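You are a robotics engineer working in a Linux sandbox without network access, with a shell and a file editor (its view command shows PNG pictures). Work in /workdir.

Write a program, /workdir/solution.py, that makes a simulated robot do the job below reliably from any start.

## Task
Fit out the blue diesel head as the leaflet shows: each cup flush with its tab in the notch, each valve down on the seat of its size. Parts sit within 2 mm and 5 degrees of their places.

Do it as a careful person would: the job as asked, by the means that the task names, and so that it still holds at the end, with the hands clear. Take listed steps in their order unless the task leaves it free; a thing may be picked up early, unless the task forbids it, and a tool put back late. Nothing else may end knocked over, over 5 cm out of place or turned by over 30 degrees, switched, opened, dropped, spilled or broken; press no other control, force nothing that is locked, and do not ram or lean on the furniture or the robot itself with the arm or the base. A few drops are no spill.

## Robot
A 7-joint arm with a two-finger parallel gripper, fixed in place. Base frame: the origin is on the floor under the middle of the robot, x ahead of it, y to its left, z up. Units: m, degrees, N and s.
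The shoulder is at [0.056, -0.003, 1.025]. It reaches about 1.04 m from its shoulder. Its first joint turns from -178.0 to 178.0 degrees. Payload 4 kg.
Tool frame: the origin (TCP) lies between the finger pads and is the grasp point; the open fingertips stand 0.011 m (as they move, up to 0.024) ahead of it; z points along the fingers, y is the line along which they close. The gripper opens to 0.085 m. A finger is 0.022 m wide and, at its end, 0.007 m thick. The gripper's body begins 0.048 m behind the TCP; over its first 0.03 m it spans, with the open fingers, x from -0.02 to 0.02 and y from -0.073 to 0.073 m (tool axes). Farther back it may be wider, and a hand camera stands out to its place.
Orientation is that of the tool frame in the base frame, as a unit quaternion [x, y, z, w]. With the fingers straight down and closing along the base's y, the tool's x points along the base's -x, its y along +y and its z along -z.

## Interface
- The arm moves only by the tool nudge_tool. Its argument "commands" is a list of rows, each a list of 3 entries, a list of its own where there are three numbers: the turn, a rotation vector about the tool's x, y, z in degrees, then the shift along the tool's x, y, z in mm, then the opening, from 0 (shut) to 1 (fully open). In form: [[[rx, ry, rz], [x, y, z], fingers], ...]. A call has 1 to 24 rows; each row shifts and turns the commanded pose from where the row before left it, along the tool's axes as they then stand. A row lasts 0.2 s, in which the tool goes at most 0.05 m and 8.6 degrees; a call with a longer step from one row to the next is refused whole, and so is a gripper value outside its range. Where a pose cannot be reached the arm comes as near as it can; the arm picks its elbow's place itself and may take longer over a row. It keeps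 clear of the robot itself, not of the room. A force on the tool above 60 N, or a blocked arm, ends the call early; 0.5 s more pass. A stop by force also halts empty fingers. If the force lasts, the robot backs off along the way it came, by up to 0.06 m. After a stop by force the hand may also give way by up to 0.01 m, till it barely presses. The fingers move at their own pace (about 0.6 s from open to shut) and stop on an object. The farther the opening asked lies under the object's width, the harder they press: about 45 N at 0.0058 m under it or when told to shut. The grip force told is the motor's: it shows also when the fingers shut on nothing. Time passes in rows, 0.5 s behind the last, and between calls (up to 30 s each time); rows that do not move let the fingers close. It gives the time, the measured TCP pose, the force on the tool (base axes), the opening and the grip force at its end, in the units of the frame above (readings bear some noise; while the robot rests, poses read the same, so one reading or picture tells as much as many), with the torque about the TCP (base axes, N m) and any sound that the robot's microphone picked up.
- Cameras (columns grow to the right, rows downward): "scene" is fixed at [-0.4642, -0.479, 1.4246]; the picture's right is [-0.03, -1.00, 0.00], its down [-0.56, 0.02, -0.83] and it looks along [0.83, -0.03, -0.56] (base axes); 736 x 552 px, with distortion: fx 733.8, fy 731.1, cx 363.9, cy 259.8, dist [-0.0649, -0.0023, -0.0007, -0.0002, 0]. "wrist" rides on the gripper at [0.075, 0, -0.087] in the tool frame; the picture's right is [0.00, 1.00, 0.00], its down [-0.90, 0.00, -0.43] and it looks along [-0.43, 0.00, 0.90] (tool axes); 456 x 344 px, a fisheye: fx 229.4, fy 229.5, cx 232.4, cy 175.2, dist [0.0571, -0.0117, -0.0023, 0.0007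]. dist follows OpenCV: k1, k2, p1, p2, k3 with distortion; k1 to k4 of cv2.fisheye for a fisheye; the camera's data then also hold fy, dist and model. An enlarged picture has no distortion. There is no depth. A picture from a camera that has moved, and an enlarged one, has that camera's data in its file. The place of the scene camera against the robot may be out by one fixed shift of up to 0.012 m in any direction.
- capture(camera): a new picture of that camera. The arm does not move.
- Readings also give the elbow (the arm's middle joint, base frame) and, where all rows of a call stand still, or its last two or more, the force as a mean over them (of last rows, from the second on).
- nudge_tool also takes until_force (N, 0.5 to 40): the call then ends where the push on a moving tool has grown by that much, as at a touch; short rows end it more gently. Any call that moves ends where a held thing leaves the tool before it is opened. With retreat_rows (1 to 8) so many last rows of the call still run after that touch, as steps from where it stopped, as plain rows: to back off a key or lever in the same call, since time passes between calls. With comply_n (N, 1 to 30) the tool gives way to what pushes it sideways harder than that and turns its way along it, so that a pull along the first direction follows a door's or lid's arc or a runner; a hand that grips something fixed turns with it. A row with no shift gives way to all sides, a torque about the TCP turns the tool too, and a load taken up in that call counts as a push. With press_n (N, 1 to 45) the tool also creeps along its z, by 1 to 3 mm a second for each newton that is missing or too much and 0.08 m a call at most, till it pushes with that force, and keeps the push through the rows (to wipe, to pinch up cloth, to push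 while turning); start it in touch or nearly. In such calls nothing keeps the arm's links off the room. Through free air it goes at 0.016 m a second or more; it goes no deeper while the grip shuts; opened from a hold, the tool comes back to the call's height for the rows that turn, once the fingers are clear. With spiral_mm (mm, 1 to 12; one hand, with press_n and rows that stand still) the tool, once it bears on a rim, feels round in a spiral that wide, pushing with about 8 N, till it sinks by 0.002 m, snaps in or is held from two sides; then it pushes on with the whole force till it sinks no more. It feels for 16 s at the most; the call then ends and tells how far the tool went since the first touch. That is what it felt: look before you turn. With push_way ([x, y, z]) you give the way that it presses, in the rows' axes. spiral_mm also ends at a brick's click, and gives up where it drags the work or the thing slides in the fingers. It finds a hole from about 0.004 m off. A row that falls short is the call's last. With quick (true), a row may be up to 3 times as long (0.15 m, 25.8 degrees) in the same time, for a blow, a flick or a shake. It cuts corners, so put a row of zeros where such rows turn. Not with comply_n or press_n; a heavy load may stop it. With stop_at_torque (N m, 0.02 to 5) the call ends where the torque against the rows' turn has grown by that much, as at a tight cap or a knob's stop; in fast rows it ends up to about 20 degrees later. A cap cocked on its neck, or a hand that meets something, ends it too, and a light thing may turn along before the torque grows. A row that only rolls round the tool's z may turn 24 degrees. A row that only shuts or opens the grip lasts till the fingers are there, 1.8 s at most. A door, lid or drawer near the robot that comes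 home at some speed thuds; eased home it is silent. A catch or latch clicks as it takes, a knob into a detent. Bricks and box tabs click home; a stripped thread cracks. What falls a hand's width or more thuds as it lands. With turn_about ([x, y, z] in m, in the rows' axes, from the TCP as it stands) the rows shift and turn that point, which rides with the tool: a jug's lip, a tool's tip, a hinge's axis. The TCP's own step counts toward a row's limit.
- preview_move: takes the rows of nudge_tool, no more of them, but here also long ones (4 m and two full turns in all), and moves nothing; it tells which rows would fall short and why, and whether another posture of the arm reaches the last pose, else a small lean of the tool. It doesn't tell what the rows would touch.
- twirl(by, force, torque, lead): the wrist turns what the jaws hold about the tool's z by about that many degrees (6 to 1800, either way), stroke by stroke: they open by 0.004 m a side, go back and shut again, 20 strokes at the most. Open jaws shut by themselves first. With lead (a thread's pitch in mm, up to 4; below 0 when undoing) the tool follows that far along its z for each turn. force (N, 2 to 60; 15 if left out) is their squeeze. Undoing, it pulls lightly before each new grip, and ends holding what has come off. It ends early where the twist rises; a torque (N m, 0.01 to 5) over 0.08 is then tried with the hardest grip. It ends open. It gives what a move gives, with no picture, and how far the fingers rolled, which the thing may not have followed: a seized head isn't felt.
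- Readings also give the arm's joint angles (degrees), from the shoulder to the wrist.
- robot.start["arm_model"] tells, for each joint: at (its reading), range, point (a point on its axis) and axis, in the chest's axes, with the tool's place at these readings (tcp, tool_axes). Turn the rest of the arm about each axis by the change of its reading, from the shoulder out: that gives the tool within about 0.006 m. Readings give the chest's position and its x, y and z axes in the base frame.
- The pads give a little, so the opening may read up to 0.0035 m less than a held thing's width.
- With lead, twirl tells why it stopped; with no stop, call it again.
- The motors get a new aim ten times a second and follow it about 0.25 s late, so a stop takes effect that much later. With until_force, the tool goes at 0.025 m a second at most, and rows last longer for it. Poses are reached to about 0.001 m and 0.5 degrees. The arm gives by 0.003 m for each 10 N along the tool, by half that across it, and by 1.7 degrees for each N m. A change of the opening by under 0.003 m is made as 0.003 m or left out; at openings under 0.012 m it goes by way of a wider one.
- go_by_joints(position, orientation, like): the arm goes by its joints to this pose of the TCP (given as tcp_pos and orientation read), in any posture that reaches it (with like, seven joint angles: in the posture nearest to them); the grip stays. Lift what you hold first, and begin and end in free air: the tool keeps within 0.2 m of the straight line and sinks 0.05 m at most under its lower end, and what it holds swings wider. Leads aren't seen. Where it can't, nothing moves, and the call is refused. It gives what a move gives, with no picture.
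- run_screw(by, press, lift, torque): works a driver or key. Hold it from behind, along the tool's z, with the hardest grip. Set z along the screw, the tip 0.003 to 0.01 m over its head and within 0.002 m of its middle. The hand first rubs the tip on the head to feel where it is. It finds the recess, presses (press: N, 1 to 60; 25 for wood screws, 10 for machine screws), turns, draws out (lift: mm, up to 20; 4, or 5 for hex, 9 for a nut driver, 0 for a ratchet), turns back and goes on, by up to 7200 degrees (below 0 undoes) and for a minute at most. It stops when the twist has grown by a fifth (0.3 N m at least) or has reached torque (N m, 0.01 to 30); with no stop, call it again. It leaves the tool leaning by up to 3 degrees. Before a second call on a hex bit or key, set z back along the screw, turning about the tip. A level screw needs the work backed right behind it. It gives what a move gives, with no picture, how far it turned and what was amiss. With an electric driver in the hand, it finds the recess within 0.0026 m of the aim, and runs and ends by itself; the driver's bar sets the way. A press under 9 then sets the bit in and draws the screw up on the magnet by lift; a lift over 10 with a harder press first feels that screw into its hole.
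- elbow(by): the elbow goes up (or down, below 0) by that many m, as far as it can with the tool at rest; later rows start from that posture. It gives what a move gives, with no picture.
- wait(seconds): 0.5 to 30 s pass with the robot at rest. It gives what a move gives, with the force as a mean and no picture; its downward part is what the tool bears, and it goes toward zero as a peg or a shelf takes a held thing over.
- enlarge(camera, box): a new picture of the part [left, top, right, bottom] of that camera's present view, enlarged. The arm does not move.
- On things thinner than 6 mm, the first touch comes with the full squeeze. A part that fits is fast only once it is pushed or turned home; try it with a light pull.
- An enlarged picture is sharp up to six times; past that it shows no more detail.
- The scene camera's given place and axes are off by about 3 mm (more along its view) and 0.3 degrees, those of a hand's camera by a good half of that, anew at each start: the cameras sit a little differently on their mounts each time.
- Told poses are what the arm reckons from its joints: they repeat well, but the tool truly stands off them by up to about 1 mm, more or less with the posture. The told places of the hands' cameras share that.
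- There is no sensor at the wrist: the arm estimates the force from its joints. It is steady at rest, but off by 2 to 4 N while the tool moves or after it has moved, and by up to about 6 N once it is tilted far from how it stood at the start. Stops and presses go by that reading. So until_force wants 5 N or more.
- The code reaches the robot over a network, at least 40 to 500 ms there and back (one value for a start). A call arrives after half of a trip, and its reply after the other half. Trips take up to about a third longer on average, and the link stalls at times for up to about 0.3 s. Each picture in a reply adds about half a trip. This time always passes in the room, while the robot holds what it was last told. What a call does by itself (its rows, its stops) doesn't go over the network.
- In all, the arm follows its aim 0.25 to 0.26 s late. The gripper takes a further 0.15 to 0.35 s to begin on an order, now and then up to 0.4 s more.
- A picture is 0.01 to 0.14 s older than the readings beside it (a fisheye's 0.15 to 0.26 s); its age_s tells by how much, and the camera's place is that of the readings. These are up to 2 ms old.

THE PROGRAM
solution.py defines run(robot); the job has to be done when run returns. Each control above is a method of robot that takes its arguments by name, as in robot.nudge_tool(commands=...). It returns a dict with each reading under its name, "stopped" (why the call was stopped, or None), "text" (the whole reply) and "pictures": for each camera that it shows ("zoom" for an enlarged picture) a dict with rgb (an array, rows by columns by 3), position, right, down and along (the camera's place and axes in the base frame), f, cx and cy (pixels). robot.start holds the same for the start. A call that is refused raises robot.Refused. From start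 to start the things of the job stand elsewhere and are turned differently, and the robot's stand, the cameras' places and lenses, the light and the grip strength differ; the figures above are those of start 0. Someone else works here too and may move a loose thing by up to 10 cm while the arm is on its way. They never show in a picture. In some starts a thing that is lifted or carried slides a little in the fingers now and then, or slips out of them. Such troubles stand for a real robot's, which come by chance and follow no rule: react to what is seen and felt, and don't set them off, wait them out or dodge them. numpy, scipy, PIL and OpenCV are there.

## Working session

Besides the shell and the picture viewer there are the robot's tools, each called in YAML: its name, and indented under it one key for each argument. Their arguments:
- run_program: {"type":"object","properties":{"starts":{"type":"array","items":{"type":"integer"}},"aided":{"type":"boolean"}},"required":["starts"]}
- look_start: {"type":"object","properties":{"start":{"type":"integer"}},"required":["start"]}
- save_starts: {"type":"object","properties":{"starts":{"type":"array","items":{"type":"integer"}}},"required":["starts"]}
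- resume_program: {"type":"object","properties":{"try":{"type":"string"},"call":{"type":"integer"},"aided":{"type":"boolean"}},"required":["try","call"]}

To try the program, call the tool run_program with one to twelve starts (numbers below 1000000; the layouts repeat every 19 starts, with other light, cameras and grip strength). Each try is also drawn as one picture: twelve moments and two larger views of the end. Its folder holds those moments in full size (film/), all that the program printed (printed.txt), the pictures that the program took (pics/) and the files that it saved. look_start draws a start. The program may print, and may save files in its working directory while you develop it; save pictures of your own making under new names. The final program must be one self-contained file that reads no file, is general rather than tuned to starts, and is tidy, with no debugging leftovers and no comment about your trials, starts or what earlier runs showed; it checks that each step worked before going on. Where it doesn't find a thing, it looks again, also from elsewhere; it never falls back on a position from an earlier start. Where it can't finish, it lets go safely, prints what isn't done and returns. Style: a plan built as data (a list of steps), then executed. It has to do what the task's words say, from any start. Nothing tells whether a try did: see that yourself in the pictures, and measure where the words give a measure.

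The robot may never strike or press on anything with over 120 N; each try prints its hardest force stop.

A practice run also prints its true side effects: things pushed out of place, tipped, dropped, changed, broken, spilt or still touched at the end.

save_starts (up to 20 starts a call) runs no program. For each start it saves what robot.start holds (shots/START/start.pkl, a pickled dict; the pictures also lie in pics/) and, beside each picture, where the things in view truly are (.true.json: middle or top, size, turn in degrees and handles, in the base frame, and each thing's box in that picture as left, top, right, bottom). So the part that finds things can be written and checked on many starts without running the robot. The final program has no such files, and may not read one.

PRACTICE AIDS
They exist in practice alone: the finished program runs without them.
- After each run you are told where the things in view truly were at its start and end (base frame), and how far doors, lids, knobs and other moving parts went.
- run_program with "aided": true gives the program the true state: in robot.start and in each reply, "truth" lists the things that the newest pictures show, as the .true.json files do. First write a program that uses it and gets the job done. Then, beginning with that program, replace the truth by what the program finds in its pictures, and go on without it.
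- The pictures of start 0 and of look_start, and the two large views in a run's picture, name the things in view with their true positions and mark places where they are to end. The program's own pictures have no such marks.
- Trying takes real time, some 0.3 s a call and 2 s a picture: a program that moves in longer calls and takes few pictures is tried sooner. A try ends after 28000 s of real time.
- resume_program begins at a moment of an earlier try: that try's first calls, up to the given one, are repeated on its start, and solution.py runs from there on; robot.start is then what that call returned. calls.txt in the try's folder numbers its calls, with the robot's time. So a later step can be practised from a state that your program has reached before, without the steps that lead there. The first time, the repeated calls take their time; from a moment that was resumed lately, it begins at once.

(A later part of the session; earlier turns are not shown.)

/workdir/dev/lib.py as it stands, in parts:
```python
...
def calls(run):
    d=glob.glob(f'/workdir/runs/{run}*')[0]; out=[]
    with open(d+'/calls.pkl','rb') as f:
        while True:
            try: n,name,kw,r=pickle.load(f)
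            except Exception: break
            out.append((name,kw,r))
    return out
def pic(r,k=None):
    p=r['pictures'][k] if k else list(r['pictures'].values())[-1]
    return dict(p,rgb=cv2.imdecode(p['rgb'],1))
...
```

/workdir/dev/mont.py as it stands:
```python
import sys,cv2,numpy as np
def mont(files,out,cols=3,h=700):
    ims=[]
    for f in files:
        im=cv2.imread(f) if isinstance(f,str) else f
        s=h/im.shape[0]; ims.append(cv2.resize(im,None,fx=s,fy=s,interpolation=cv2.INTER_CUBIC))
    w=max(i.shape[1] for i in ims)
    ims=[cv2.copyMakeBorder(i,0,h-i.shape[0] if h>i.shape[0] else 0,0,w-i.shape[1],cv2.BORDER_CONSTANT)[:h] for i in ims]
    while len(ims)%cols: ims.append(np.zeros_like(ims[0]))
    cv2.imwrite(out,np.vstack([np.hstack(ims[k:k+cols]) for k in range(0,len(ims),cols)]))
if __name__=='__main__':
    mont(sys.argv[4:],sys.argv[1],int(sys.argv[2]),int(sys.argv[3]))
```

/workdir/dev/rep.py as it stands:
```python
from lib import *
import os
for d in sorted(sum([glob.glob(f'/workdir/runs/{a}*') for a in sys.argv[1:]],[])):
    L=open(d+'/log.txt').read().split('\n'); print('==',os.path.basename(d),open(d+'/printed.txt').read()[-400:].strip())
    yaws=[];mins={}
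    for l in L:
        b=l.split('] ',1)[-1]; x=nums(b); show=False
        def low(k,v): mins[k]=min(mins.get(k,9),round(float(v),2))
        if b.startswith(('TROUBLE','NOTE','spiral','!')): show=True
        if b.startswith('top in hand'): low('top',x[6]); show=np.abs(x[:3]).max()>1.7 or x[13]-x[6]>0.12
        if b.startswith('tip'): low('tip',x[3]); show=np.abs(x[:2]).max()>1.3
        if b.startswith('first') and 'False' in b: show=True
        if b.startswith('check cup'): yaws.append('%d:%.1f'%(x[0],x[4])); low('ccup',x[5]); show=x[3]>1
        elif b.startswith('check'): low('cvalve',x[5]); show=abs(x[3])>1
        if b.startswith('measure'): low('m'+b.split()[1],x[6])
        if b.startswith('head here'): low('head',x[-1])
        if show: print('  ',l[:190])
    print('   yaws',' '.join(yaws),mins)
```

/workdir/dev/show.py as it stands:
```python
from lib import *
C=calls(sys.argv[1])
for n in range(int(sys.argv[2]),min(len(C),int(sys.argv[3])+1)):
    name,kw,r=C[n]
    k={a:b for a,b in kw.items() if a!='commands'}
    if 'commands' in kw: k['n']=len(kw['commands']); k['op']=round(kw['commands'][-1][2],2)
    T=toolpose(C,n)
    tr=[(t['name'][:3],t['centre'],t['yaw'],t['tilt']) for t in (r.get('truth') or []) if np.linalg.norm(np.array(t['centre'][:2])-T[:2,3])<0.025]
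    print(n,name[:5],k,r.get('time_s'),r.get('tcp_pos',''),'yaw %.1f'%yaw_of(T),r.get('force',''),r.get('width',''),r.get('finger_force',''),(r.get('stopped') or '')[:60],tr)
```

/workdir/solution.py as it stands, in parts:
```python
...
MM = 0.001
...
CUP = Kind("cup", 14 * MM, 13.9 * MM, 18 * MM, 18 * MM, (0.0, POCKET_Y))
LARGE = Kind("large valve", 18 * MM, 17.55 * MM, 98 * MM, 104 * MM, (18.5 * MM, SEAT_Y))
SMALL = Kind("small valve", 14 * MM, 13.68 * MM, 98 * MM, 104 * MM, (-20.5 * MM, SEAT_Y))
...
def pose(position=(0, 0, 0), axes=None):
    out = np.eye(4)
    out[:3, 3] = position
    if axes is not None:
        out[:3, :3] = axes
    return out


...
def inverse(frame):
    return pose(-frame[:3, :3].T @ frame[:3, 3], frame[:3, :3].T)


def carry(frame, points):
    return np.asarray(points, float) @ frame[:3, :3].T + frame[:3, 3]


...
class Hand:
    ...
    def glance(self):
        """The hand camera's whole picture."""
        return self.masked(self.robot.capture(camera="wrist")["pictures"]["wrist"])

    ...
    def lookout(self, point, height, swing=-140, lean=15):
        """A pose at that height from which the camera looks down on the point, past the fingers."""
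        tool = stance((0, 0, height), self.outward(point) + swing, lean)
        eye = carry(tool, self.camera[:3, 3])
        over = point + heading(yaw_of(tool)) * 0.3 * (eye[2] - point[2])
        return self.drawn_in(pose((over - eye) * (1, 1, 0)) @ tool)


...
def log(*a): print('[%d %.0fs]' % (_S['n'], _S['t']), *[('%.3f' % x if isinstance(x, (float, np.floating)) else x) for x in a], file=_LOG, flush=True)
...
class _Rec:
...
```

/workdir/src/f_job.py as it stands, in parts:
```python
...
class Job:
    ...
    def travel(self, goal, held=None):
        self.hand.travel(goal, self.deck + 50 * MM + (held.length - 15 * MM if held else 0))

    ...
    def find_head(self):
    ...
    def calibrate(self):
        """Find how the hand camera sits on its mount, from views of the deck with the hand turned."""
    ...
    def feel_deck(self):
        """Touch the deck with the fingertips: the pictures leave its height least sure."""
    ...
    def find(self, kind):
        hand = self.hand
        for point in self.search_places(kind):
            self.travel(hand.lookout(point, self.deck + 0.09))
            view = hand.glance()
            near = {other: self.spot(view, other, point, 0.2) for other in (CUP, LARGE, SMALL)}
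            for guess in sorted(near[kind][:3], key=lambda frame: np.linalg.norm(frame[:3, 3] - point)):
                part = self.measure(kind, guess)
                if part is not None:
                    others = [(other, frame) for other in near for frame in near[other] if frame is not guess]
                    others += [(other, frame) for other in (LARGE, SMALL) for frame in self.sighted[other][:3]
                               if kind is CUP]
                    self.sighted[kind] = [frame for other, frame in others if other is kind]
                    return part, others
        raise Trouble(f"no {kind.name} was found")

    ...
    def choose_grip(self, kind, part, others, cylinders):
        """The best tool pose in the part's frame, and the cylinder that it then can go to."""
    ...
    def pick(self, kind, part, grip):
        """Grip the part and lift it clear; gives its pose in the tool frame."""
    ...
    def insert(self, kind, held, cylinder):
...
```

```bash
cd /workdir/dev && python3 rep.py 014 | grep -v "top in hand\|spiral\|first" | cut -c1-250
```

```text
== 014_start10 
   [19 39s] TROUBLE there is no room to grip the cup 38.700
   [22 42s] ! after [('precomb', [0.161, -0.555, 0.749], 0), ('precomb', [0.122, -0.593, 0.749], 0), ('precomb', [0.073, -0.638, 0.749], 0)]
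   [25 44s] TROUBLE there is no room to grip the cup 43.800
   [28 47s] ! after [('precomb', [0.161, -0.555, 0.749], 0), ('precomb', [0.122, -0.593, 0.749], 0), ('precomb', [0.073, -0.638, 0.749], 0)]
   [62 91s] TROUBLE there is no room to grip the cup 91.400
   [65 95s] ! after [('precomb', [0.305, -0.602, 0.846], 0), ('precomb', [0.122, -0.593, 0.749], 0), ('precomb', [0.073, -0.638, 0.749], 0)]
   [68 96s] TROUBLE there is no room to grip the cup 96.300
   [71 99s] ! after [('precomb', [0.305, -0.602, 0.846], 0), ('precomb', [0.122, -0.593, 0.749], 0), ('precomb', [0.073, -0.638, 0.749], 0)]
   [74 101s] TROUBLE there is no room to grip the cup 100.900
   [77 104s] ! after [('precomb', [0.305, -0.602, 0.846], 0), ('precomb', [0.122, -0.593, 0.749], 0), ('precomb', [0.073, -0.638, 0.749], 0)]
   [80 105s] TROUBLE there is no room to grip the cup 105.400
   [83 108s] ! after [('precomb', [0.305, -0.602, 0.846], 0), ('precomb', [0.122, -0.593, 0.749], 0), ('precomb', [0.073, -0.638, 0.749], 0)]
   yaws 1:-3.3 1:-0.0 {'mcup': 0.98, 'top': 0.95, 'head': 0.98, 'ccup': 0.98}
== 014_start11 
   [19 41s] TROUBLE there is no room to grip the cup 40.900
   [22 45s] ! after [('precomb', [0.218, -0.576, 0.749], 0), ('precomb', [0.143, -0.56, 0.749], 0), ('precomb', [0.109, -0.692, 0.749], 0)]
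   [25 46s] TROUBLE there is no room to grip the cup 46.500
   [28 50s] ! after [('precomb', [0.218, -0.576, 0.749], 0), ('precomb', [0.143, -0.56, 0.749], 0), ('precomb', [0.109, -0.692, 0.749], 0)]
   [59 92s] TROUBLE there is no room to grip the cup 92.000
   [62 96s] ! after [('precomb', [0.218, -0.576, 0.749], 0), ('precomb', [0.143, -0.56, 0.749], 0), ('precomb', [0.248, -0.658, 0.846], 0)]
   [65 98s] TROUBLE there is no room to grip the cup 97.500
   [68 101s] ! after [('precomb', [0.218, -0.576, 0.749], 0), ('precomb', [0.143, -0.56, 0.749], 0), ('precomb', [0.248, -0.658, 0.846], 0)]
   [71 102s] TROUBLE there is no room to grip the cup 102.500
   [74 105s] ! after [('precomb', [0.218, -0.576, 0.749], 0), ('precomb', [0.143, -0.56, 0.749], 0), ('precomb', [0.248, -0.658, 0.846], 0)]
   [77 107s] TROUBLE there is no room to grip the cup 107.300
   [80 110s] ! after [('precomb', [0.218, -0.576, 0.749], 0), ('precomb', [0.143, -0.56, 0.749], 0), ('precomb', [0.248, -0.658, 0.846], 0)]
   yaws 0:4.5 0:0.9 {'mcup': 0.94, 'top': 0.86, 'head': 0.96, 'ccup': 0.96}
== 014_start12 
   [27 54s] NOTE nudge_tool ['stopped in row 6: the held thing left the tool; the commanded pose is now the measured one']
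   [27 54s] TROUBLE the arm was stopped on its way: stopped in row 6: the held thing left the tool; the commanded pose is now the measured one 53.900
   [30 55s] ! after [('precomb', [0.146, -0.653, 0.749], 180), ('precomb', [0.247, -0.551, 0.749], 0), ('precomb', [0.151, -0.605, 0.749], 0)]
   [61 109s] TROUBLE there is no room to grip the cup 108.900
   [64 112s] ! after [('precomb', [0.146, -0.653, 0.749], 180), ('precomb', [0.247, -0.551, 0.749], 0), ('precomb', [0.361, -0.545, 0.846], 0)]
   [112 211s] TROUBLE the cup does not go in 210.700
   yaws 2:0.4 {'mcup': 0.61, 'top': 0.52, 'head': 0.96, 'ccup': 1.0}
== 014_start13 
   yaws 2:1.0 0:0.3 1:-1.8 {'mcup': 0.99, 'top': 0.72, 'head': 0.87, 'ccup': 0.99, 'mlarge': 0.85, 'tip': 0.91, 'cvalve': 0.68, 'msmall': 0.85}
== 014_start14 
   [22 58s] TROUBLE the cup is no longer where it was 57.600
   [25 60s] ! after [('precomb', [0.229, -0.549, 0.749], 0), ('precomb', [0.127, -0.715, 0.749], 0), ('precomb', [0.055, -0.622, 0.749], 0)]
   [29 71s] TROUBLE there is no room to grip the cup 70.800
   [32 75s] ! after [('precomb', [0.229, -0.549, 0.749], 0), ('precomb', [0.127, -0.715, 0.749], 0), ('precomb', [0.055, -0.622, 0.749], 0)]
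   [60 124s] TROUBLE there is no room to grip the cup 123.700
   [63 128s] ! after [('precomb', [0.229, -0.549, 0.749], 0), ('precomb', [0.248, -0.658, 0.846], 0), ('precomb', [0.055, -0.622, 0.749], 0)]
   [67 134s] TROUBLE there is no room to grip the cup 133.900
   [70 137s] ! after [('precomb', [0.229, -0.549, 0.749], 0), ('precomb', [0.248, -0.658, 0.846], 0), ('precomb', [0.055, -0.622, 0.749], 0)]
   [74 144s] TROUBLE there is no room to grip the cup 143.600
   [77 147s] ! after [('precomb', [0.229, -0.549, 0.749], 0), ('precomb', [0.248, -0.658, 0.846], 0), ('precomb', [0.055, -0.622, 0.749], 0)]
   [81 154s] TROUBLE there is no room to grip the cup 153.900
   [84 158s] ! after [('precomb', [0.229, -0.549, 0.749], 0), ('precomb', [0.248, -0.658, 0.846], 0), ('precomb', [0.055, -0.622, 0.749], 0)]
   yaws 0:0.4 {'mcup': 0.99, 'top': 0.9, 'head': 0.99, 'ccup': 0.99}
== 014_start15 
   [29 60s] NOTE nudge_tool ['stopped in row 7: the held thing left the tool; the commanded pose is now the measured one']
   [29 60s] TROUBLE the arm was stopped on its way: stopped in row 7: the held thing left the tool; the commanded pose is now the measured one 60.200
   [32 62s] ! after [('precomb', [0.253, -0.516, 0.749], 0), ('precomb', [0.133, -0.676, 0.749], 0), ('precomb', [0.177, -0.562, 0.749], 0)]
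   [35 68s] TROUBLE there is no room to grip the cup 67.700
   [38 71s] ! after [('precomb', [0.253, -0.516, 0.749], 0), ('precomb', [0.133, -0.676, 0.749], 0), ('precomb', [0.177, -0.562, 0.749], 0)]
   [41 73s] TROUBLE there is no room to grip the cup 73.100
   [44 76s] ! after [('precomb', [0.253, -0.516, 0.749], 0), ('precomb', [0.133, -0.676, 0.749], 0), ('precomb', [0.177, -0.562, 0.749], 0)]
   [68 106s] TROUBLE there is no room to grip the cup 106.400
   [71 110s] ! after [('precomb', [0.253, -0.516, 0.749], 0), ('precomb', [0.249, -0.658, 0.846], 0), ('precomb', [0.177, -0.562, 0.749], 0)]
   [74 112s] TROUBLE there is no room to grip the cup 111.800
   [77 115s] ! after [('precomb', [0.253, -0.516, 0.749], 0), ('precomb', [0.249, -0.658, 0.846], 0), ('precomb', [0.177, -0.562, 0.749], 0)]
   [80 117s] TROUBLE there is no room to grip the cup 116.800
   [83 120s] ! after [('precomb', [0.253, -0.516, 0.749], 0), ('precomb', [0.249, -0.658, 0.846], 0), ('precomb', [0.177, -0.562, 0.749], 0)]
   [86 122s] TROUBLE there is no room to grip the cup 121.800
   [89 125s] ! after [('precomb', [0.253, -0.516, 0.749], 0), ('precomb', [0.249, -0.658, 0.846], 0), ('precomb', [0.177, -0.562, 0.749], 0)]
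   yaws 0:-2.9 {'mcup': 0.93, 'top': 0.86, 'head': 0.94, 'ccup': 0.98}
== 014_start16 
   [54 105s] TROUBLE there is no room to grip the cup 104.600
   [57 109s] ! after [('precomb', [0.205, -0.534, 0.749], 0), ('precomb', [0.118, -0.609, 0.749], 0), ('precomb', [0.305, -0.602, 0.846], 0)]
   [61 110s] TROUBLE there is no room to grip the cup 110.100
   [64 113s] ! after [('precomb', [0.205, -0.534, 0.749], 0), ('precomb', [0.118, -0.609, 0.749], 0), ('precomb', [0.305, -0.602, 0.846], 0)]
   [68 115s] TROUBLE there is no room to grip the cup 114.700
   [71 118s] ! after [('precomb', [0.205, -0.534, 0.749], 0), ('precomb', [0.118, -0.609, 0.749], 0), ('precomb', [0.305, -0.602, 0.846], 0)]
   [75 119s] TROUBLE there is no room to grip the cup 118.800
   [78 122s] ! after [('precomb', [0.205, -0.534, 0.749], 0), ('precomb', [0.118, -0.609, 0.749], 0), ('precomb', [0.305, -0.602, 0.846], 0)]
   yaws 1:3.4 1:1.3 {'mcup': 0.98, 'top': 0.83, 'head': 0.9, 'ccup': 0.96}
== 014_start17 
   [28 69s] NOTE nudge_tool ['heard: thud', 'stopped in row 12: the held thing left the tool; the commanded pose is now the measured one']
   [28 69s] TROUBLE the arm was stopped on its way: stopped in row 12: the held thing left the tool; the commanded pose is now the measured one 68.900
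   [31 71s] ! after [('precomb', [0.199, -0.564, 0.749], 0), ('precomb', [0.189, -0.762, 0.749], 0), ('precomb', [0.1, -0.596, 0.755], 90)]
   [60 122s] TROUBLE there is no room to grip the cup 121.500
   [63 126s] ! after [('precomb', [0.248, -0.658, 0.846], 0), ('precomb', [0.189, -0.762, 0.749], 0), ('precomb', [0.1, -0.596, 0.755], 90)]
   [67 133s] TROUBLE there is no room to grip the cup 133.000
   [70 138s] ! after [('precomb', [0.248, -0.658, 0.846], 0), ('precomb', [0.189, -0.762, 0.749], 0), ('precomb', [0.1, -0.596, 0.755], 90)]
   [74 144s] TROUBLE there is no room to grip the cup 144.300
   [77 148s] ! after [('precomb', [0.248, -0.658, 0.846], 0), ('precomb', [0.189, -0.762, 0.749], 0), ('precomb', [0.1, -0.596, 0.755], 90)]
   [81 155s] TROUBLE there is no room to grip the cup 155.000
   [84 159s] ! after [('precomb', [0.248, -0.658, 0.846], 0), ('precomb', [0.189, -0.762, 0.749], 0), ('precomb', [0.1, -0.596, 0.755], 90)]
   yaws 0:2.4 {'mcup': 0.97, 'top': 0.92, 'head': 0.92, 'ccup': 1.0}
== 014_start18 
   [19 42s] TROUBLE there is no room to grip the cup 42.000
   [22 46s] ! after [('precomb', [0.194, -0.555, 0.749], 0), ('precomb', [0.153, -0.705, 0.749], 0), ('precomb', [0.072, -0.693, 0.749], 0)]
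   [25 49s] TROUBLE there is no room to grip the cup 49.100
   [28 52s] ! after [('precomb', [0.194, -0.555, 0.749], 0), ('precomb', [0.153, -0.705, 0.749], 0), ('precomb', [0.072, -0.693, 0.749], 0)]
   [31 55s] TROUBLE there is no room to grip the cup 54.600
   [34 58s] ! after [('precomb', [0.194, -0.555, 0.749], 0), ('precomb', [0.153, -0.705, 0.749], 0), ('precomb', [0.072, -0.693, 0.749], 0)]
   [60 94s] TROUBLE there is no room to grip the cup 93.700
   [63 97s] ! after [('precomb', [0.194, -0.555, 0.749], 0), ('precomb', [0.153, -0.705, 0.749], 0), ('precomb', [0.249, -0.658, 0.846], 0)]
   [67 100s] TROUBLE there is no room to grip the cup 100.500
   [70 104s] ! after [('precomb', [0.194, -0.555, 0.749], 0), ('precomb', [0.153, -0.705, 0.749], 0), ('precomb', [0.249, -0.658, 0.846], 0)]
   [77 116s] TROUBLE there is no room to grip the cup 116.200
   [80 119s] ! after [('precomb', [0.194, -0.555, 0.749], 0), ('precomb', [0.153, -0.705, 0.749], 0), ('precomb', [0.249, -0.658, 0.846], 0)]
   [83 122s] TROUBLE there is no room to grip the cup 121.900
   [86 125s] ! after [('precomb', [0.194, -0.555, 0.749], 0), ('precomb', [0.153, -0.705, 0.749], 0), ('precomb', [0.249, -0.658, 0.846], 0)]
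   yaws 0:-1.6 {'mcup': 0.97, 'top': 0.93, 'head': 0.94, 'ccup': 0.98}
== 014_start19 
   yaws 0:3.0 2:-0.7 1:5.5 1:4.5 1:3.3 1:3.1 {'mcup': 0.98, 'top': 0.79, 'head': 0.91, 'ccup': 0.94, 'mlarge': 0.88, 'tip': 0.91, 'cvalve': 0.64, 'msmall': 0.84}
== 014_start8 
   yaws 0:-3.3 0:2.4 1:-0.2 2:3.0 {'mcup': 0.95, 'top': 0.78, 'head': 0.96, 'ccup': 0.98, 'mlarge': 0.9, 'tip': 0.93, 'cvalve': 0.66, 'msmall': 0.83}
== 014_start9 
   yaws 0:1.5 1:-3.2 1:-0.6 2:3.2 {'mcup': 0.97, 'top': 0.74, 'head': 0.92, 'ccup': 0.98, 'mlarge': 0.88, 'tip': 0.92, 'cvalve': 0.69, 'msmall': 0.84}
```

```bash
cd /workdir/dev && for s in 10 11 18; do grep -E "spot|measure|TROUBLE" ../runs/014_start$s/log.txt | head -8 | cut -c1-230; done; python3 show.py 014_start17 25 28 | cut -c1-150; python3 show.py 014_start12 24 27 | cut -c1-150;  python3 show.py 014_start15 26 29 | cut -c1-150
```

```text
[0 0s] spot cup [([0.126, -0.598], 0.96), ([0.077, -0.64], 0.95), ([0.165, -0.559], 0.94), ([-0.003, -0.293], 0.66)]
[0 0s] spot large valve [([0.317, -0.407], 0.97), ([0.229, -0.472], 0.9), ([0.305, -0.482], 0.81), ([0.076, -0.598], 0.67), ([0.11, -0.564], 0.65), ([0.032, -0.637], 0.65)]
[0 0s] spot small valve [([0.348, -0.451], 0.9), ([0.115, -0.561], 0.85), ([0.081, -0.597], 0.85), ([0.038, -0.633], 0.82), ([0.273, -0.44], 0.81), ([0.261, -0.514], 0.79), ([0.227, -0.469], 0.64), ([0.302, -0.48], 0.56)]
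[18 39s] spot cup [([0.074, -0.636], 0.95), ([0.122, -0.596], 0.94), ([0.161, -0.556], 0.93), ([-0.077, -0.812], 0.69)]
[18 39s] spot large valve [([0.302, -0.479], 0.91), ([0.226, -0.469], 0.9)]
[18 39s] spot small valve [([0.258, -0.512], 0.87), ([0.345, -0.447], 0.63), ([0.271, -0.436], 0.59)]
[19 39s] measure cup [ 123.57 -595.67  757.8 ] yaw 116.98 tilt 0.00 0.965 0.994 TRUE [0.122, -0.593, 0.749] yaw -152.0 tilt 0 top 0.758
[19 39s] TROUBLE there is no room to grip the cup 38.700
[0 0s] spot cup [([0.136, -0.565], 0.94), ([0.102, -0.696], 0.93), ([0.211, -0.579], 0.91), ([-0.088, -0.819], 0.7)]
[0 0s] spot large valve [([0.239, -0.445], 0.9), ([0.328, -0.381], 0.89), ([0.316, -0.456], 0.84), ([0.012, -0.68], 0.59), ([0.189, -0.478], 0.56)]
[0 0s] spot small valve [([0.284, -0.413], 0.87), ([0.154, -0.599], 0.82), ([0.185, -0.486], 0.8), ([0.271, -0.488], 0.7), ([0.249, -0.498], 0.68), ([0.359, -0.423], 0.66), ([0.01, -0.683], 0.64), ([0.238, -0.449], 0.61)]
[18 41s] spot cup [([0.142, -0.562], 0.94), ([0.217, -0.575], 0.93), ([0.109, -0.69], 0.91)]
[18 41s] spot large valve [([0.321, -0.454], 0.92), ([0.246, -0.443], 0.9)]
[18 41s] spot small valve [([0.278, -0.486], 0.9), ([0.29, -0.41], 0.72)]
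[19 41s] measure cup [ 143.28 -561.12  757.9 ] yaw 136.91 tilt 0.00 0.956 0.999 TRUE [0.143, -0.56, 0.749] yaw -134.0 tilt 0 top 0.758
[19 41s] TROUBLE there is no room to grip the cup 40.900
[0 0s] spot cup [([0.209, -0.556], 0.95), ([0.167, -0.708], 0.95), ([0.087, -0.696], 0.94), ([-0.06, -0.815], 0.7)]
[0 0s] spot large valve [([0.344, -0.384], 0.91), ([0.258, -0.454], 0.84), ([0.335, -0.461], 0.83), ([0.113, -0.623], 0.63), ([0.222, -0.499], 0.63)]
[0 0s] spot small valve [([0.301, -0.419], 0.91), ([0.113, -0.629], 0.84), ([0.223, -0.504], 0.83), ([0.185, -0.643], 0.77), ([0.292, -0.496], 0.72), ([0.377, -0.426], 0.7)]
[18 42s] spot cup [([0.198, -0.556], 0.94), ([0.075, -0.694], 0.93), ([0.154, -0.707], 0.9)]
[18 42s] spot large valve [([0.323, -0.462], 0.93), ([0.247, -0.455], 0.91), ([0.333, -0.387], 0.76)]
[18 42s] spot small valve [([0.367, -0.428], 0.88), ([0.28, -0.497], 0.85), ([0.289, -0.421], 0.65)]
[19 42s] measure cup [ 197.98 -555.33  758.  ] yaw 172.60 tilt 0.00 0.966 0.990 TRUE [0.194, -0.555, 0.749] yaw -98.0 tilt 0 top 0.758
[19 42s] TROUBLE there is no room to grip the cup 42.000
25 nudge {'n': 1, 'op': 0.0} 62.6 [0.077, -0.7178, 0.7724] yaw 174.8 [0.6, 2.4, -0.1] 0.0281 25.1  [('pre', [0.077, -0.717, 0.749], -107.0, 0)]
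26 enlar {'camera': 'wrist', 'box': [190, 169, 275, 252]} None  yaw 174.8     [('pre', [0.077, -0.717, 0.749], -107.0, 0)]
27 nudge {'n': 5, 'op': 0.0} 65.7 [0.077, -0.7184, 0.7932] yaw 174.8 [0.8, 2.0, -0.4] 0.0281 26.2  [('pre', [0.077, -0.718, 0.77], -107.0, 0)]
28 nudge {'n': 15, 'op': 0.0} 68.9 [0.2117, -0.6693, 0.909] yaw 152.7 [-1.9, 2.1, -1.3] 0.0 20.7 stopped in row 12: the held thing left the tool; the 
24 nudge {'n': 1, 'op': 0.0} 50.3 [0.1481, -0.7196, 0.7732] yaw 180.1 [-0.3, 1.5, 2.8] 0.0279 38.0  [('pre', [0.148, -0.719, 0.749], -120.0, 0)]
25 enlar {'camera': 'wrist', 'box': [188, 162, 269, 239]} None  yaw 180.1     [('pre', [0.148, -0.719, 0.749], -120.0, 0)]
26 nudge {'n': 5, 'op': 0.0} 52.4 [0.1481, -0.7193, 0.7929] yaw 180.1 [0.4, 3.0, -0.5] 0.0279 38.4  [('pre', [0.149, -0.718, 0.769], -120.0, 0)]
27 nudge {'n': 12, 'op': 0.0} 53.9 [0.1464, -0.7035, 0.8947] yaw 180.1 [0.7, 2.0, 2.3] 0.0 30.2 stopped in row 6: the held thing left the tool; the co
26 nudge {'n': 1, 'op': 0.0} 56.0 [0.1538, -0.6302, 0.7737] yaw -72.0 [-0.1, -0.8, -0.8] 0.0276 33.9  [('pre', [0.153, -0.631, 0.749], -126.0, 0)]
27 enlar {'camera': 'wrist', 'box': [191, 165, 274, 249]} None  yaw -72.0     [('pre', [0.153, -0.631, 0.749], -126.0, 0)]
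28 nudge {'n': 5, 'op': 0.0} 58.0 [0.1537, -0.6308, 0.7936] yaw -72.0 [-0.3, 0.0, -2.4] 0.0276 33.9  [('pre', [0.153, -0.631, 0.769], -126.0, 0)]
29 nudge {'n': 12, 'op': 0.0} 60.2 [0.1665, -0.6331, 0.9093] yaw -72.9 [-0.9, 0.6, -0.5] 0.0 27.5 stopped in row 7: the held thing left the tool; the 
```

```bash
cd /workdir/dev && python3 - <<'E'
from lib import *
ims=[]
for run,n in (('014_start17',30),('014_start17',31),('014_start12',29),('014_start12',30)):
    C=calls(run); r=C[n][2]
    ims.append(np.clip(255*(pic(r)['rgb']/255.)**0.8,0,255).astype(np.uint8)[:,:,::-1].copy())
mont(ims,'/workdir/pics/a.jpg',2,480)
E
```

```text
(no output)
```

View /workdir/pics/a.jpg

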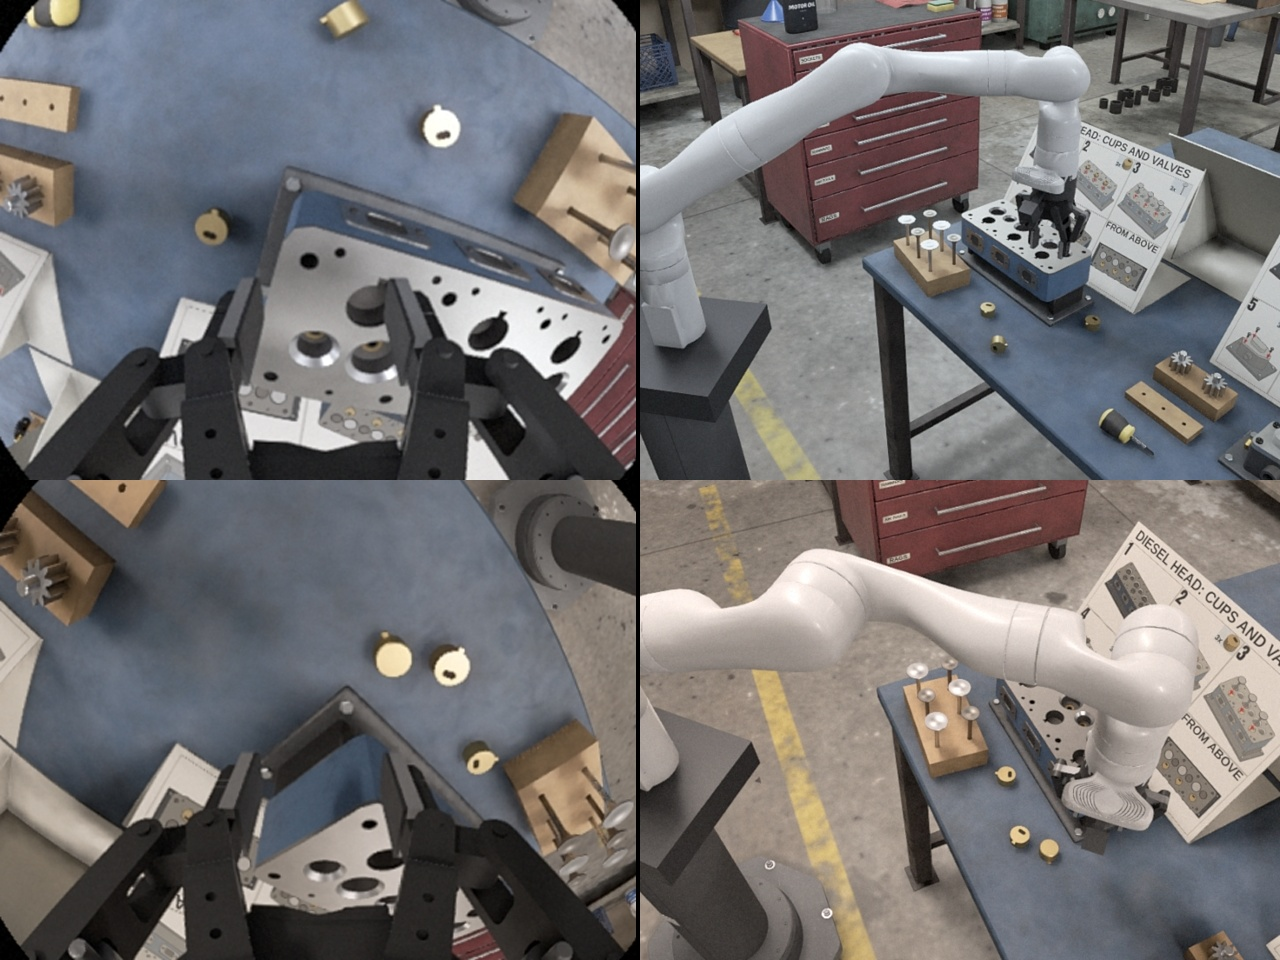

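```bash
cd /workdir && python3 - <<'E'
p='src/f_job.py'; s=open(p).read()
s=s.replace('''                    others += [(other, frame) for other in (LARGE, SMALL) for frame in self.sighted[other][:3]
                               if kind is CUP]
''','')
open(p,'w').write(s)
E
cat > dev/exp3.py <<'E'

def survey(job):
    hand = job.hand
    hand.opening = 1.0
    for x, y in ((0.19, 0.16), (0.06, 0.17), (0.14, 0.04)):
        job.travel(hand.lookout(carry(job.head, (x, y, -0.08)), job.deck + 0.08))
        hand.glance()
    t = job.robot.capture(camera="scene").get("truth") or []
    log("! after", [(x['name'][:5], np.round(carry(inverse(job.head), x['centre']) / MM).tolist(), x['tilt']) for x in t if 'valve' in x['name'] and x['tilt'] > 1])

def run(robot):
    job = Job(_Rec(robot))
    job.find_head(); job.calibrate(); job.feel_deck()
    hand = job.hand
    for kind in (LARGE, SMALL):
        free = [0, 1, 2]
        for _ in range(4):
            if not free: break
            try:
                part, others = job.find(kind)
                grip, cylinder = job.choose_grip(kind, part, others, free)
                held = job.pick(kind, part, grip)
                job.insert(kind, held, cylinder)
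                free.remove(cylinder)
            except Trouble as trouble:
                log("TROUBLE", trouble, hand.pose[:3, 3])
                if hand.opening == 0 and hand.width > 5 * MM: return
                if "was found" in str(trouble): break
                survey(job)
E
cat src/[a-z]_*.py dev/exp3.py > solution.py
```

```text
(no output)
```

run_program:
  starts: [12,15,17,20,21,22,23,24,25,26]
  aided: true

```text
start 12: the program ran to its end; ended at 255 s after 156 calls; force stops 0; side effects: none; picture: runs/015_start12/film.png
truly, at the start (base frame, m): large intake valve middle [0.32, -0.445, 0.795], turned -141.0 degrees; small exhaust valve middle [0.363, -0.41, 0.795], turned -141.0 degrees; precombustion cup middle [0.148, -0.719, 0.749], turned -120.0 degrees; large intake valve middle [0.329, -0.368, 0.795], turned -141.0 degrees; small exhaust valve middle [0.277, -0.479, 0.795], turned -141.0 degrees; precombustion cup middle [0.247, -0.551, 0.749], turned -166.0 degrees; large intake valve middle [0.243, -0.437, 0.795], turned -141.0 degrees; small exhaust valve middle [0.286, -0.403, 0.795], turned -141.0 degrees; precombustion cup middle [0.151, -0.605, 0.749], turned -107.0 degrees
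truly, at the end (base frame, m): large intake valve middle [0.404, -0.561, 0.806], turned -172.0 degrees; small exhaust valve middle [0.376, -0.588, 0.806], turned -154.0 degrees; precombustion cup middle [0.148, -0.719, 0.749], turned -120.0 degrees; large intake valve middle [0.347, -0.618, 0.806], turned -161.0 degrees; small exhaust valve middle [0.263, -0.702, 0.806], turned -147.0 degrees; precombustion cup middle [0.247, -0.551, 0.749], turned -166.0 degrees; large intake valve middle [0.29, -0.674, 0.806], turned -165.0 degrees; small exhaust valve middle [0.319, -0.645, 0.806], turned -147.0 degrees; precombustion cup middle [0.151, -0.605, 0.749], turned -107.0 degrees; leaflet middle [0.449, -0.754, 0.873], turned -133.0 degrees; valve block middle [0.303, -0.424, 0.76], turned -141.0 degrees

start 15: the program ran to its end; ended at 260 s after 155 calls; force stops 0; side effects: none; picture: runs/015_start15/film.png
truly, at the start (base frame, m): large intake valve middle [0.355, -0.451, 0.795], turned -136.0 degrees; small exhaust valve middle [0.395, -0.413, 0.795], turned -136.0 degrees; precombustion cup middle [0.253, -0.516, 0.749], turned -124.0 degrees; large intake valve middle [0.357, -0.374, 0.795], turned -136.0 degrees; small exhaust valve middle [0.315, -0.489, 0.795], turned -136.0 degrees; precombustion cup middle [0.152, -0.631, 0.749], turned -126.0 degrees; large intake valve middle [0.278, -0.45, 0.795], turned -136.0 degrees; small exhaust valve middle [0.318, -0.412, 0.795], turned -136.0 degrees; precombustion cup middle [0.177, -0.562, 0.749], turned -87.0 degrees
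truly, at the end (base frame, m): large intake valve middle [0.347, -0.618, 0.806], turned -150.0 degrees; small exhaust valve middle [0.376, -0.588, 0.806], turned 166.0 degrees; precombustion cup middle [0.253, -0.516, 0.749], turned -124.0 degrees; large intake valve middle [0.291, -0.674, 0.806], turned 180.0 degrees; small exhaust valve middle [0.319, -0.645, 0.806], turned -141.0 degrees; precombustion cup middle [0.152, -0.631, 0.749], turned -126.0 degrees; large intake valve middle [0.403, -0.561, 0.806], turned -154.0 degrees; small exhaust valve middle [0.263, -0.702, 0.806], turned -149.0 degrees; precombustion cup middle [0.177, -0.562, 0.749], turned -87.0 degrees; leaflet middle [0.464, -0.736, 0.873], turned -135.0 degrees; valve block middle [0.336, -0.431, 0.76], turned -136.0 degrees

start 17: the program ran to its end; ended at 362 s after 178 calls; force stops 0; side effects: none; picture: runs/015_start17/film.png
truly, at the start (base frame, m): large intake valve middle [0.347, -0.45, 0.795], turned -144.0 degrees; small exhaust valve middle [0.391, -0.418, 0.795], turned -144.0 degrees; precombustion cup middle [0.199, -0.564, 0.749], turned -100.0 degrees; large intake valve middle [0.359, -0.374, 0.795], turned -144.0 degrees; small exhaust valve middle [0.303, -0.483, 0.795], turned -144.0 degrees; precombustion cup middle [0.189, -0.762, 0.749], turned -136.0 degrees; large intake valve middle [0.271, -0.44, 0.795], turned -144.0 degrees; small exhaust valve middle [0.315, -0.407, 0.795], turned -144.0 degrees; precombustion cup middle [0.077, -0.717, 0.749], turned -107.0 degrees; valve block middle [0.331, -0.429, 0.76], turned -144.0 degrees
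truly, at the end (base frame, m): large intake valve middle [0.347, -0.618, 0.806], turned -170.0 degrees; small exhaust valve middle [0.263, -0.702, 0.806], turned 150.0 degrees; precombustion cup middle [0.199, -0.564, 0.749], turned -100.0 degrees; large intake valve middle [0.29, -0.674, 0.806], turned -179.0 degrees; small exhaust valve middle [0.319, -0.645, 0.806], turned -150.0 degrees; precombustion cup middle [0.189, -0.762, 0.749], turned -136.0 degrees; large intake valve middle [0.404, -0.561, 0.806], turned -148.0 degrees; small exhaust valve middle [0.376, -0.588, 0.806], turned -155.0 degrees; precombustion cup middle [0.077, -0.717, 0.749], turned -107.0 degrees; leaflet middle [0.452, -0.758, 0.873], turned -134.0 degrees; valve block middle [0.331, -0.429, 0.76], turned -143.0 degrees

start 20: the program ran to its end; ended at 324 s after 164 calls; force stops 0; side effects: none; picture: runs/015_start20/film.png
truly, at the start (base frame, m): large intake valve middle [0.302, -0.47, 0.795], turned -142.0 degrees; small exhaust valve middle [0.346, -0.436, 0.795], turned -142.0 degrees; precombustion cup middle [0.191, -0.549, 0.749], turned -96.0 degrees; large intake valve middle [0.313, -0.394, 0.795], turned -142.0 degrees; small exhaust valve middle [0.259, -0.504, 0.795], turned -142.0 degrees; precombustion cup middle [0.129, -0.698, 0.749], turned -133.0 degrees; large intake valve middle [0.226, -0.461, 0.795], turned -142.0 degrees; small exhaust valve middle [0.269, -0.427, 0.795], turned -142.0 degrees; precombustion cup middle [0.135, -0.632, 0.749], turned -72.0 degrees; valve block middle [0.286, -0.449, 0.76], turned -142.0 degrees
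truly, at the end (base frame, m): large intake valve middle [0.403, -0.561, 0.806], turned -168.0 degrees; small exhaust valve middle [0.376, -0.589, 0.806], turned -152.0 degrees; precombustion cup middle [0.191, -0.549, 0.749], turned -96.0 degrees; large intake valve middle [0.347, -0.618, 0.806], turned -177.0 degrees; small exhaust valve middle [0.263, -0.702, 0.806], turned -147.0 degrees; precombustion cup middle [0.129, -0.698, 0.749], turned -133.0 degrees; large intake valve middle [0.29, -0.674, 0.806], turned -176.0 degrees; small exhaust valve middle [0.319, -0.645, 0.806], turned -146.0 degrees; precombustion cup middle [0.135, -0.632, 0.749], turned -72.0 degrees; leaflet middle [0.443, -0.767, 0.873], turned -136.0 degrees; valve block middle [0.286, -0.449, 0.76], turned -142.0 degrees

start 21: the program ran to its end; ended at 292 s after 162 calls; force stops 0; side effects: none; picture: runs/015_start21/film.png
truly, at the start (base frame, m): large intake valve middle [0.36, -0.432, 0.795], turned -137.0 degrees; small exhaust valve middle [0.4, -0.395, 0.795], turned -137.0 degrees; precombustion cup middle [0.243, -0.532, 0.749], turned -79.0 degrees; large intake valve middle [0.363, -0.355, 0.795], turned -137.0 degrees; small exhaust valve middle [0.32, -0.47, 0.795], turned -137.0 degrees; precombustion cup middle [0.201, -0.573, 0.749], turned -130.0 degrees; large intake valve middle [0.283, -0.431, 0.795], turned -137.0 degrees; small exhaust valve middle [0.323, -0.393, 0.795], turned -137.0 degrees; precombustion cup middle [0.16, -0.739, 0.749], turned -80.0 degrees
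truly, at the end (base frame, m): large intake valve middle [0.347, -0.618, 0.806], turned 180.0 degrees; small exhaust valve middle [0.263, -0.702, 0.806], turned -160.0 degrees; precombustion cup middle [0.243, -0.532, 0.749], turned -79.0 degrees; large intake valve middle [0.29, -0.674, 0.806], turned -179.0 degrees; small exhaust valve middle [0.32, -0.645, 0.806], turned -127.0 degrees; precombustion cup middle [0.201, -0.573, 0.749], turned -130.0 degrees; large intake valve middle [0.404, -0.561, 0.806], turned -161.0 degrees; small exhaust valve middle [0.376, -0.589, 0.806], turned -134.0 degrees; precombustion cup middle [0.16, -0.739, 0.749], turned -80.0 degrees; leaflet middle [0.472, -0.734, 0.873], turned -136.0 degrees; valve block middle [0.342, -0.413, 0.76], turned -137.0 degrees

start 22: the program ran to its end; ended at 249 s after 157 calls; force stops 0; side effects: none; picture: runs/015_start22/film.png
truly, at the start (base frame, m): large intake valve middle [0.325, -0.438, 0.795], turned -133.0 degrees; small exhaust valve middle [0.362, -0.397, 0.795], turned -133.0 degrees; precombustion cup middle [0.18, -0.526, 0.749], turned -81.0 degrees; large intake valve middle [0.323, -0.361, 0.795], turned -133.0 degrees; small exhaust valve middle [0.287, -0.478, 0.795], turned -133.0 degrees; precombustion cup middle [0.119, -0.568, 0.749], turned -144.0 degrees; large intake valve middle [0.248, -0.441, 0.795], turned -133.0 degrees; small exhaust valve middle [0.285, -0.401, 0.795], turned -133.0 degrees; precombustion cup middle [0.097, -0.677, 0.749], turned -42.0 degrees
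truly, at the end (base frame, m): large intake valve middle [0.29, -0.674, 0.806], turned -170.0 degrees; small exhaust valve middle [0.263, -0.702, 0.806], turned -151.0 degrees; precombustion cup middle [0.18, -0.526, 0.749], turned -81.0 degrees; large intake valve middle [0.347, -0.618, 0.806], turned -177.0 degrees; small exhaust valve middle [0.319, -0.645, 0.806], turned -150.0 degrees; precombustion cup middle [0.119, -0.568, 0.749], turned -144.0 degrees; large intake valve middle [0.403, -0.561, 0.806], turned -168.0 degrees; small exhaust valve middle [0.376, -0.588, 0.806], turned -123.0 degrees; precombustion cup middle [0.097, -0.677, 0.749], turned -42.0 degrees; leaflet middle [0.485, -0.724, 0.873], turned -136.0 degrees; valve block middle [0.305, -0.419, 0.76], turned -133.0 degrees

start 23: the program ran to its end; ended at 282 s after 159 calls; force stops 0; side effects: none; picture: runs/015_start23/film.png
truly, at the start (base frame, m): large intake valve middle [0.312, -0.492, 0.795], turned -138.0 degrees; small exhaust valve middle [0.353, -0.455, 0.795], turned -138.0 degrees; precombustion cup middle [0.195, -0.575, 0.749], turned -79.0 degrees; large intake valve middle [0.317, -0.415, 0.795], turned -138.0 degrees; small exhaust valve middle [0.271, -0.529, 0.795], turned -138.0 degrees; precombustion cup middle [0.158, -0.634, 0.749], turned -149.0 degrees; large intake valve middle [0.235, -0.489, 0.795], turned -138.0 degrees; small exhaust valve middle [0.276, -0.452, 0.795], turned -138.0 degrees; precombustion cup middle [0.11, -0.603, 0.749], turned -74.0 degrees; valve block middle [0.294, -0.472, 0.76], turned -138.0 degrees
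truly, at the end (base frame, m): large intake valve middle [0.29, -0.674, 0.806], turned -148.0 degrees; small exhaust valve middle [0.376, -0.588, 0.806], turned -143.0 degrees; precombustion cup middle [0.195, -0.575, 0.749], turned -79.0 degrees; large intake valve middle [0.347, -0.618, 0.806], turned -170.0 degrees; small exhaust valve middle [0.263, -0.702, 0.806], turned -150.0 degrees; precombustion cup middle [0.158, -0.634, 0.749], turned -149.0 degrees; large intake valve middle [0.403, -0.561, 0.806], turned -165.0 degrees; small exhaust valve middle [0.319, -0.645, 0.806], turned -150.0 degrees; precombustion cup middle [0.11, -0.603, 0.749], turned -74.0 degrees; leaflet middle [0.43, -0.772, 0.873], turned -137.0 degrees; valve block middle [0.294, -0.472, 0.76], turned -138.0 degrees

start 24: the program ran to its end; ended at 259 s after 157 calls; force stops 0; side effects: none; picture: runs/015_start24/film.png
truly, at the start (base frame, m): large intake valve middle [0.298, -0.504, 0.795], turned -135.0 degrees; small exhaust valve middle [0.337, -0.466, 0.795], turned -135.0 degrees; precombustion cup middle [0.181, -0.573, 0.749], turned -88.0 degrees; large intake valve middle [0.299, -0.427, 0.795], turned -135.0 degrees; small exhaust valve middle [0.259, -0.543, 0.795], turned -135.0 degrees; precombustion cup middle [0.15, -0.621, 0.749], turned -157.0 degrees; large intake valve middle [0.221, -0.504, 0.795], turned -135.0 degrees; small exhaust valve middle [0.26, -0.466, 0.795], turned -135.0 degrees; precombustion cup middle [0.091, -0.636, 0.749], turned -38.0 degrees; valve block middle [0.279, -0.485, 0.76], turned -135.0 degrees
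truly, at the end (base frame, m): large intake valve middle [0.347, -0.618, 0.806], turned -139.0 degrees; small exhaust valve middle [0.263, -0.702, 0.806], turned -139.0 degrees; precombustion cup middle [0.181, -0.573, 0.749], turned -88.0 degrees; large intake valve middle [0.29, -0.674, 0.806], turned -169.0 degrees; small exhaust valve middle [0.376, -0.589, 0.806], turned -150.0 degrees; precombustion cup middle [0.15, -0.621, 0.749], turned -157.0 degrees; large intake valve middle [0.404, -0.561, 0.806], turned -159.0 degrees; small exhaust valve middle [0.319, -0.645, 0.806], turned -150.0 degrees; precombustion cup middle [0.091, -0.636, 0.749], turned -38.0 degrees; leaflet middle [0.455, -0.743, 0.873], turned -136.0 degrees; valve block middle [0.279, -0.485, 0.76], turned -135.0 degrees

start 25: the program ran to its end; ended at 261 s after 159 calls; force stops 0; side effects: none; picture: runs/015_start25/film.png
truly, at the start (base frame, m): large intake valve middle [0.335, -0.427, 0.795], turned -137.0 degrees; small exhaust valve middle [0.375, -0.389, 0.795], turned -137.0 degrees; precombustion cup middle [0.207, -0.533, 0.749], turned -117.0 degrees; large intake valve middle [0.339, -0.35, 0.795], turned -137.0 degrees; small exhaust valve middle [0.295, -0.464, 0.795], turned -137.0 degrees; precombustion cup middle [0.151, -0.605, 0.749], turned -139.0 degrees; large intake valve middle [0.258, -0.424, 0.795], turned -137.0 degrees; small exhaust valve middle [0.298, -0.387, 0.795], turned -137.0 degrees; precombustion cup middle [0.106, -0.675, 0.749], turned -70.0 degrees; valve block middle [0.317, -0.407, 0.76], turned -137.0 degrees
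truly, at the end (base frame, m): large intake valve middle [0.347, -0.618, 0.806], turned 178.0 degrees; small exhaust valve middle [0.376, -0.589, 0.806], turned -151.0 degrees; precombustion cup middle [0.207, -0.533, 0.749], turned -117.0 degrees; large intake valve middle [0.29, -0.674, 0.806], turned -179.0 degrees; small exhaust valve middle [0.263, -0.702, 0.806], turned -147.0 degrees; precombustion cup middle [0.151, -0.605, 0.749], turned -139.0 degrees; large intake valve middle [0.403, -0.561, 0.806], turned -150.0 degrees; small exhaust valve middle [0.319, -0.645, 0.806], turned -146.0 degrees; precombustion cup middle [0.106, -0.675, 0.749], turned -70.0 degrees; leaflet middle [0.416, -0.781, 0.873], turned -137.0 degrees; valve block middle [0.317, -0.407, 0.76], turned -137.0 degrees

start 26: the program ran to its end; ended at 249 s after 154 calls; force stops 0; side effects: none; picture: runs/015_start26/film.png
truly, at the start (base frame, m): large intake valve middle [0.331, -0.45, 0.795], turned -130.0 degrees; small exhaust valve middle [0.367, -0.408, 0.795], turned -130.0 degrees; precombustion cup middle [0.175, -0.501, 0.749], turned -101.0 degrees; large intake valve middle [0.325, -0.373, 0.795], turned -130.0 degrees; small exhaust valve middle [0.296, -0.492, 0.795], turned -130.0 degrees; precombustion cup middle [0.13, -0.728, 0.749], turned -180.0 degrees; large intake valve middle [0.255, -0.457, 0.795], turned -130.0 degrees; small exhaust valve middle [0.29, -0.415, 0.795], turned -130.0 degrees; precombustion cup middle [0.151, -0.639, 0.749], turned -108.0 degrees; valve block middle [0.311, -0.433, 0.76], turned -130.0 degrees
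truly, at the end (base frame, m): large intake valve middle [0.347, -0.618, 0.806], turned -165.0 degrees; small exhaust valve middle [0.376, -0.589, 0.806], turned -135.0 degrees; precombustion cup middle [0.175, -0.501, 0.749], turned -101.0 degrees; large intake valve middle [0.29, -0.674, 0.806], turned -166.0 degrees; small exhaust valve middle [0.263, -0.702, 0.806], turned -150.0 degrees; precombustion cup middle [0.13, -0.728, 0.749], turned -180.0 degrees; large intake valve middle [0.404, -0.561, 0.806], turned -169.0 degrees; small exhaust valve middle [0.319, -0.645, 0.806], turned -147.0 degrees; precombustion cup middle [0.151, -0.639, 0.749], turned -108.0 degrees; leaflet middle [0.465, -0.744, 0.873], turned -133.0 degrees; valve block middle [0.311, -0.432, 0.76], turned -130.0 degrees
```

```bash
cd /workdir/dev && python3 rep.py 015 | grep -v "spiral\|yaws" | cut -c1-200
```

```text
== 015_start12 
== 015_start15 
== 015_start17 
   [28 66s] top in hand [ 0.   -0.17 -4.51 -0.    0.    0.  ] 0.859 free [-3.96  0.02 -1.77 -0.17 -1.62 -0.01] 0.686
   [74 158s] NOTE nudge_tool ['stopped in row 5: the held thing left the tool; the commanded pose is now the measured one']
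   [74 158s] TROUBLE the large valve did not come up with the fingers [ 0.27 -0.44  0.88]
   [81 167s] ! after [('large', [91.0, 163.0, -60.0], 2)]
   [94 191s] top in hand [ 0.   -1.31 -0.65 -0.   -0.   -0.  ] 0.626 free [-2.54  0.48 -1.27 -1.46 -0.48 -0.  ] 0.761
   [95 191s] tip [ 2.04  0.06 -0.  ] 0.962
== 015_start20 
== 015_start21 
   [28 61s] top in hand [ 0.   -0.07 -3.41 -0.    0.   -0.  ] 0.827 free [-3.69  0.01 -1.61 -0.27 -1.7  -0.01] 0.661
   [77 144s] top in hand [ -0.     0.11 -11.17  -0.    -0.     0.  ] 0.733 free [-1.04 -0.07 -0.82  0.28  0.31  0.  ] 0.754
   [149 267s] top in hand [  0.    -0.08 -11.92   0.     0.    -0.  ] 0.647 free [ 0.28 -0.05  0.3  -0.27  0.2   0.02] 0.657
== 015_start22 
== 015_start23 
   [49 92s] top in hand [ 0.59  1.81 -0.   -0.    0.   -0.  ] 0.905 free [-0.28 -0.08 -0.19 -0.57  0.31  0.  ] 0.908
   [52 99s] top in hand [ -0.     0.22 -12.61  -0.    -0.    -0.  ] 0.815 free [-2.53  0.01 -1.4  -0.79 -0.96 -0.01] 0.714
   [101 182s] top in hand [ 0.   -0.05 -2.32 -0.    0.   -0.  ] 0.794 free [ 1.15 -0.04  0.9  -0.23 -0.11  0.01] 0.813
   [149 262s] top in hand [ 0.   -0.07 -8.3  -0.    0.   -0.  ] 0.819 free [ 0.55 -0.01  0.53 -0.06  0.26  0.  ] 0.824
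== 015_start24 
== 015_start25 
== 015_start26 
```

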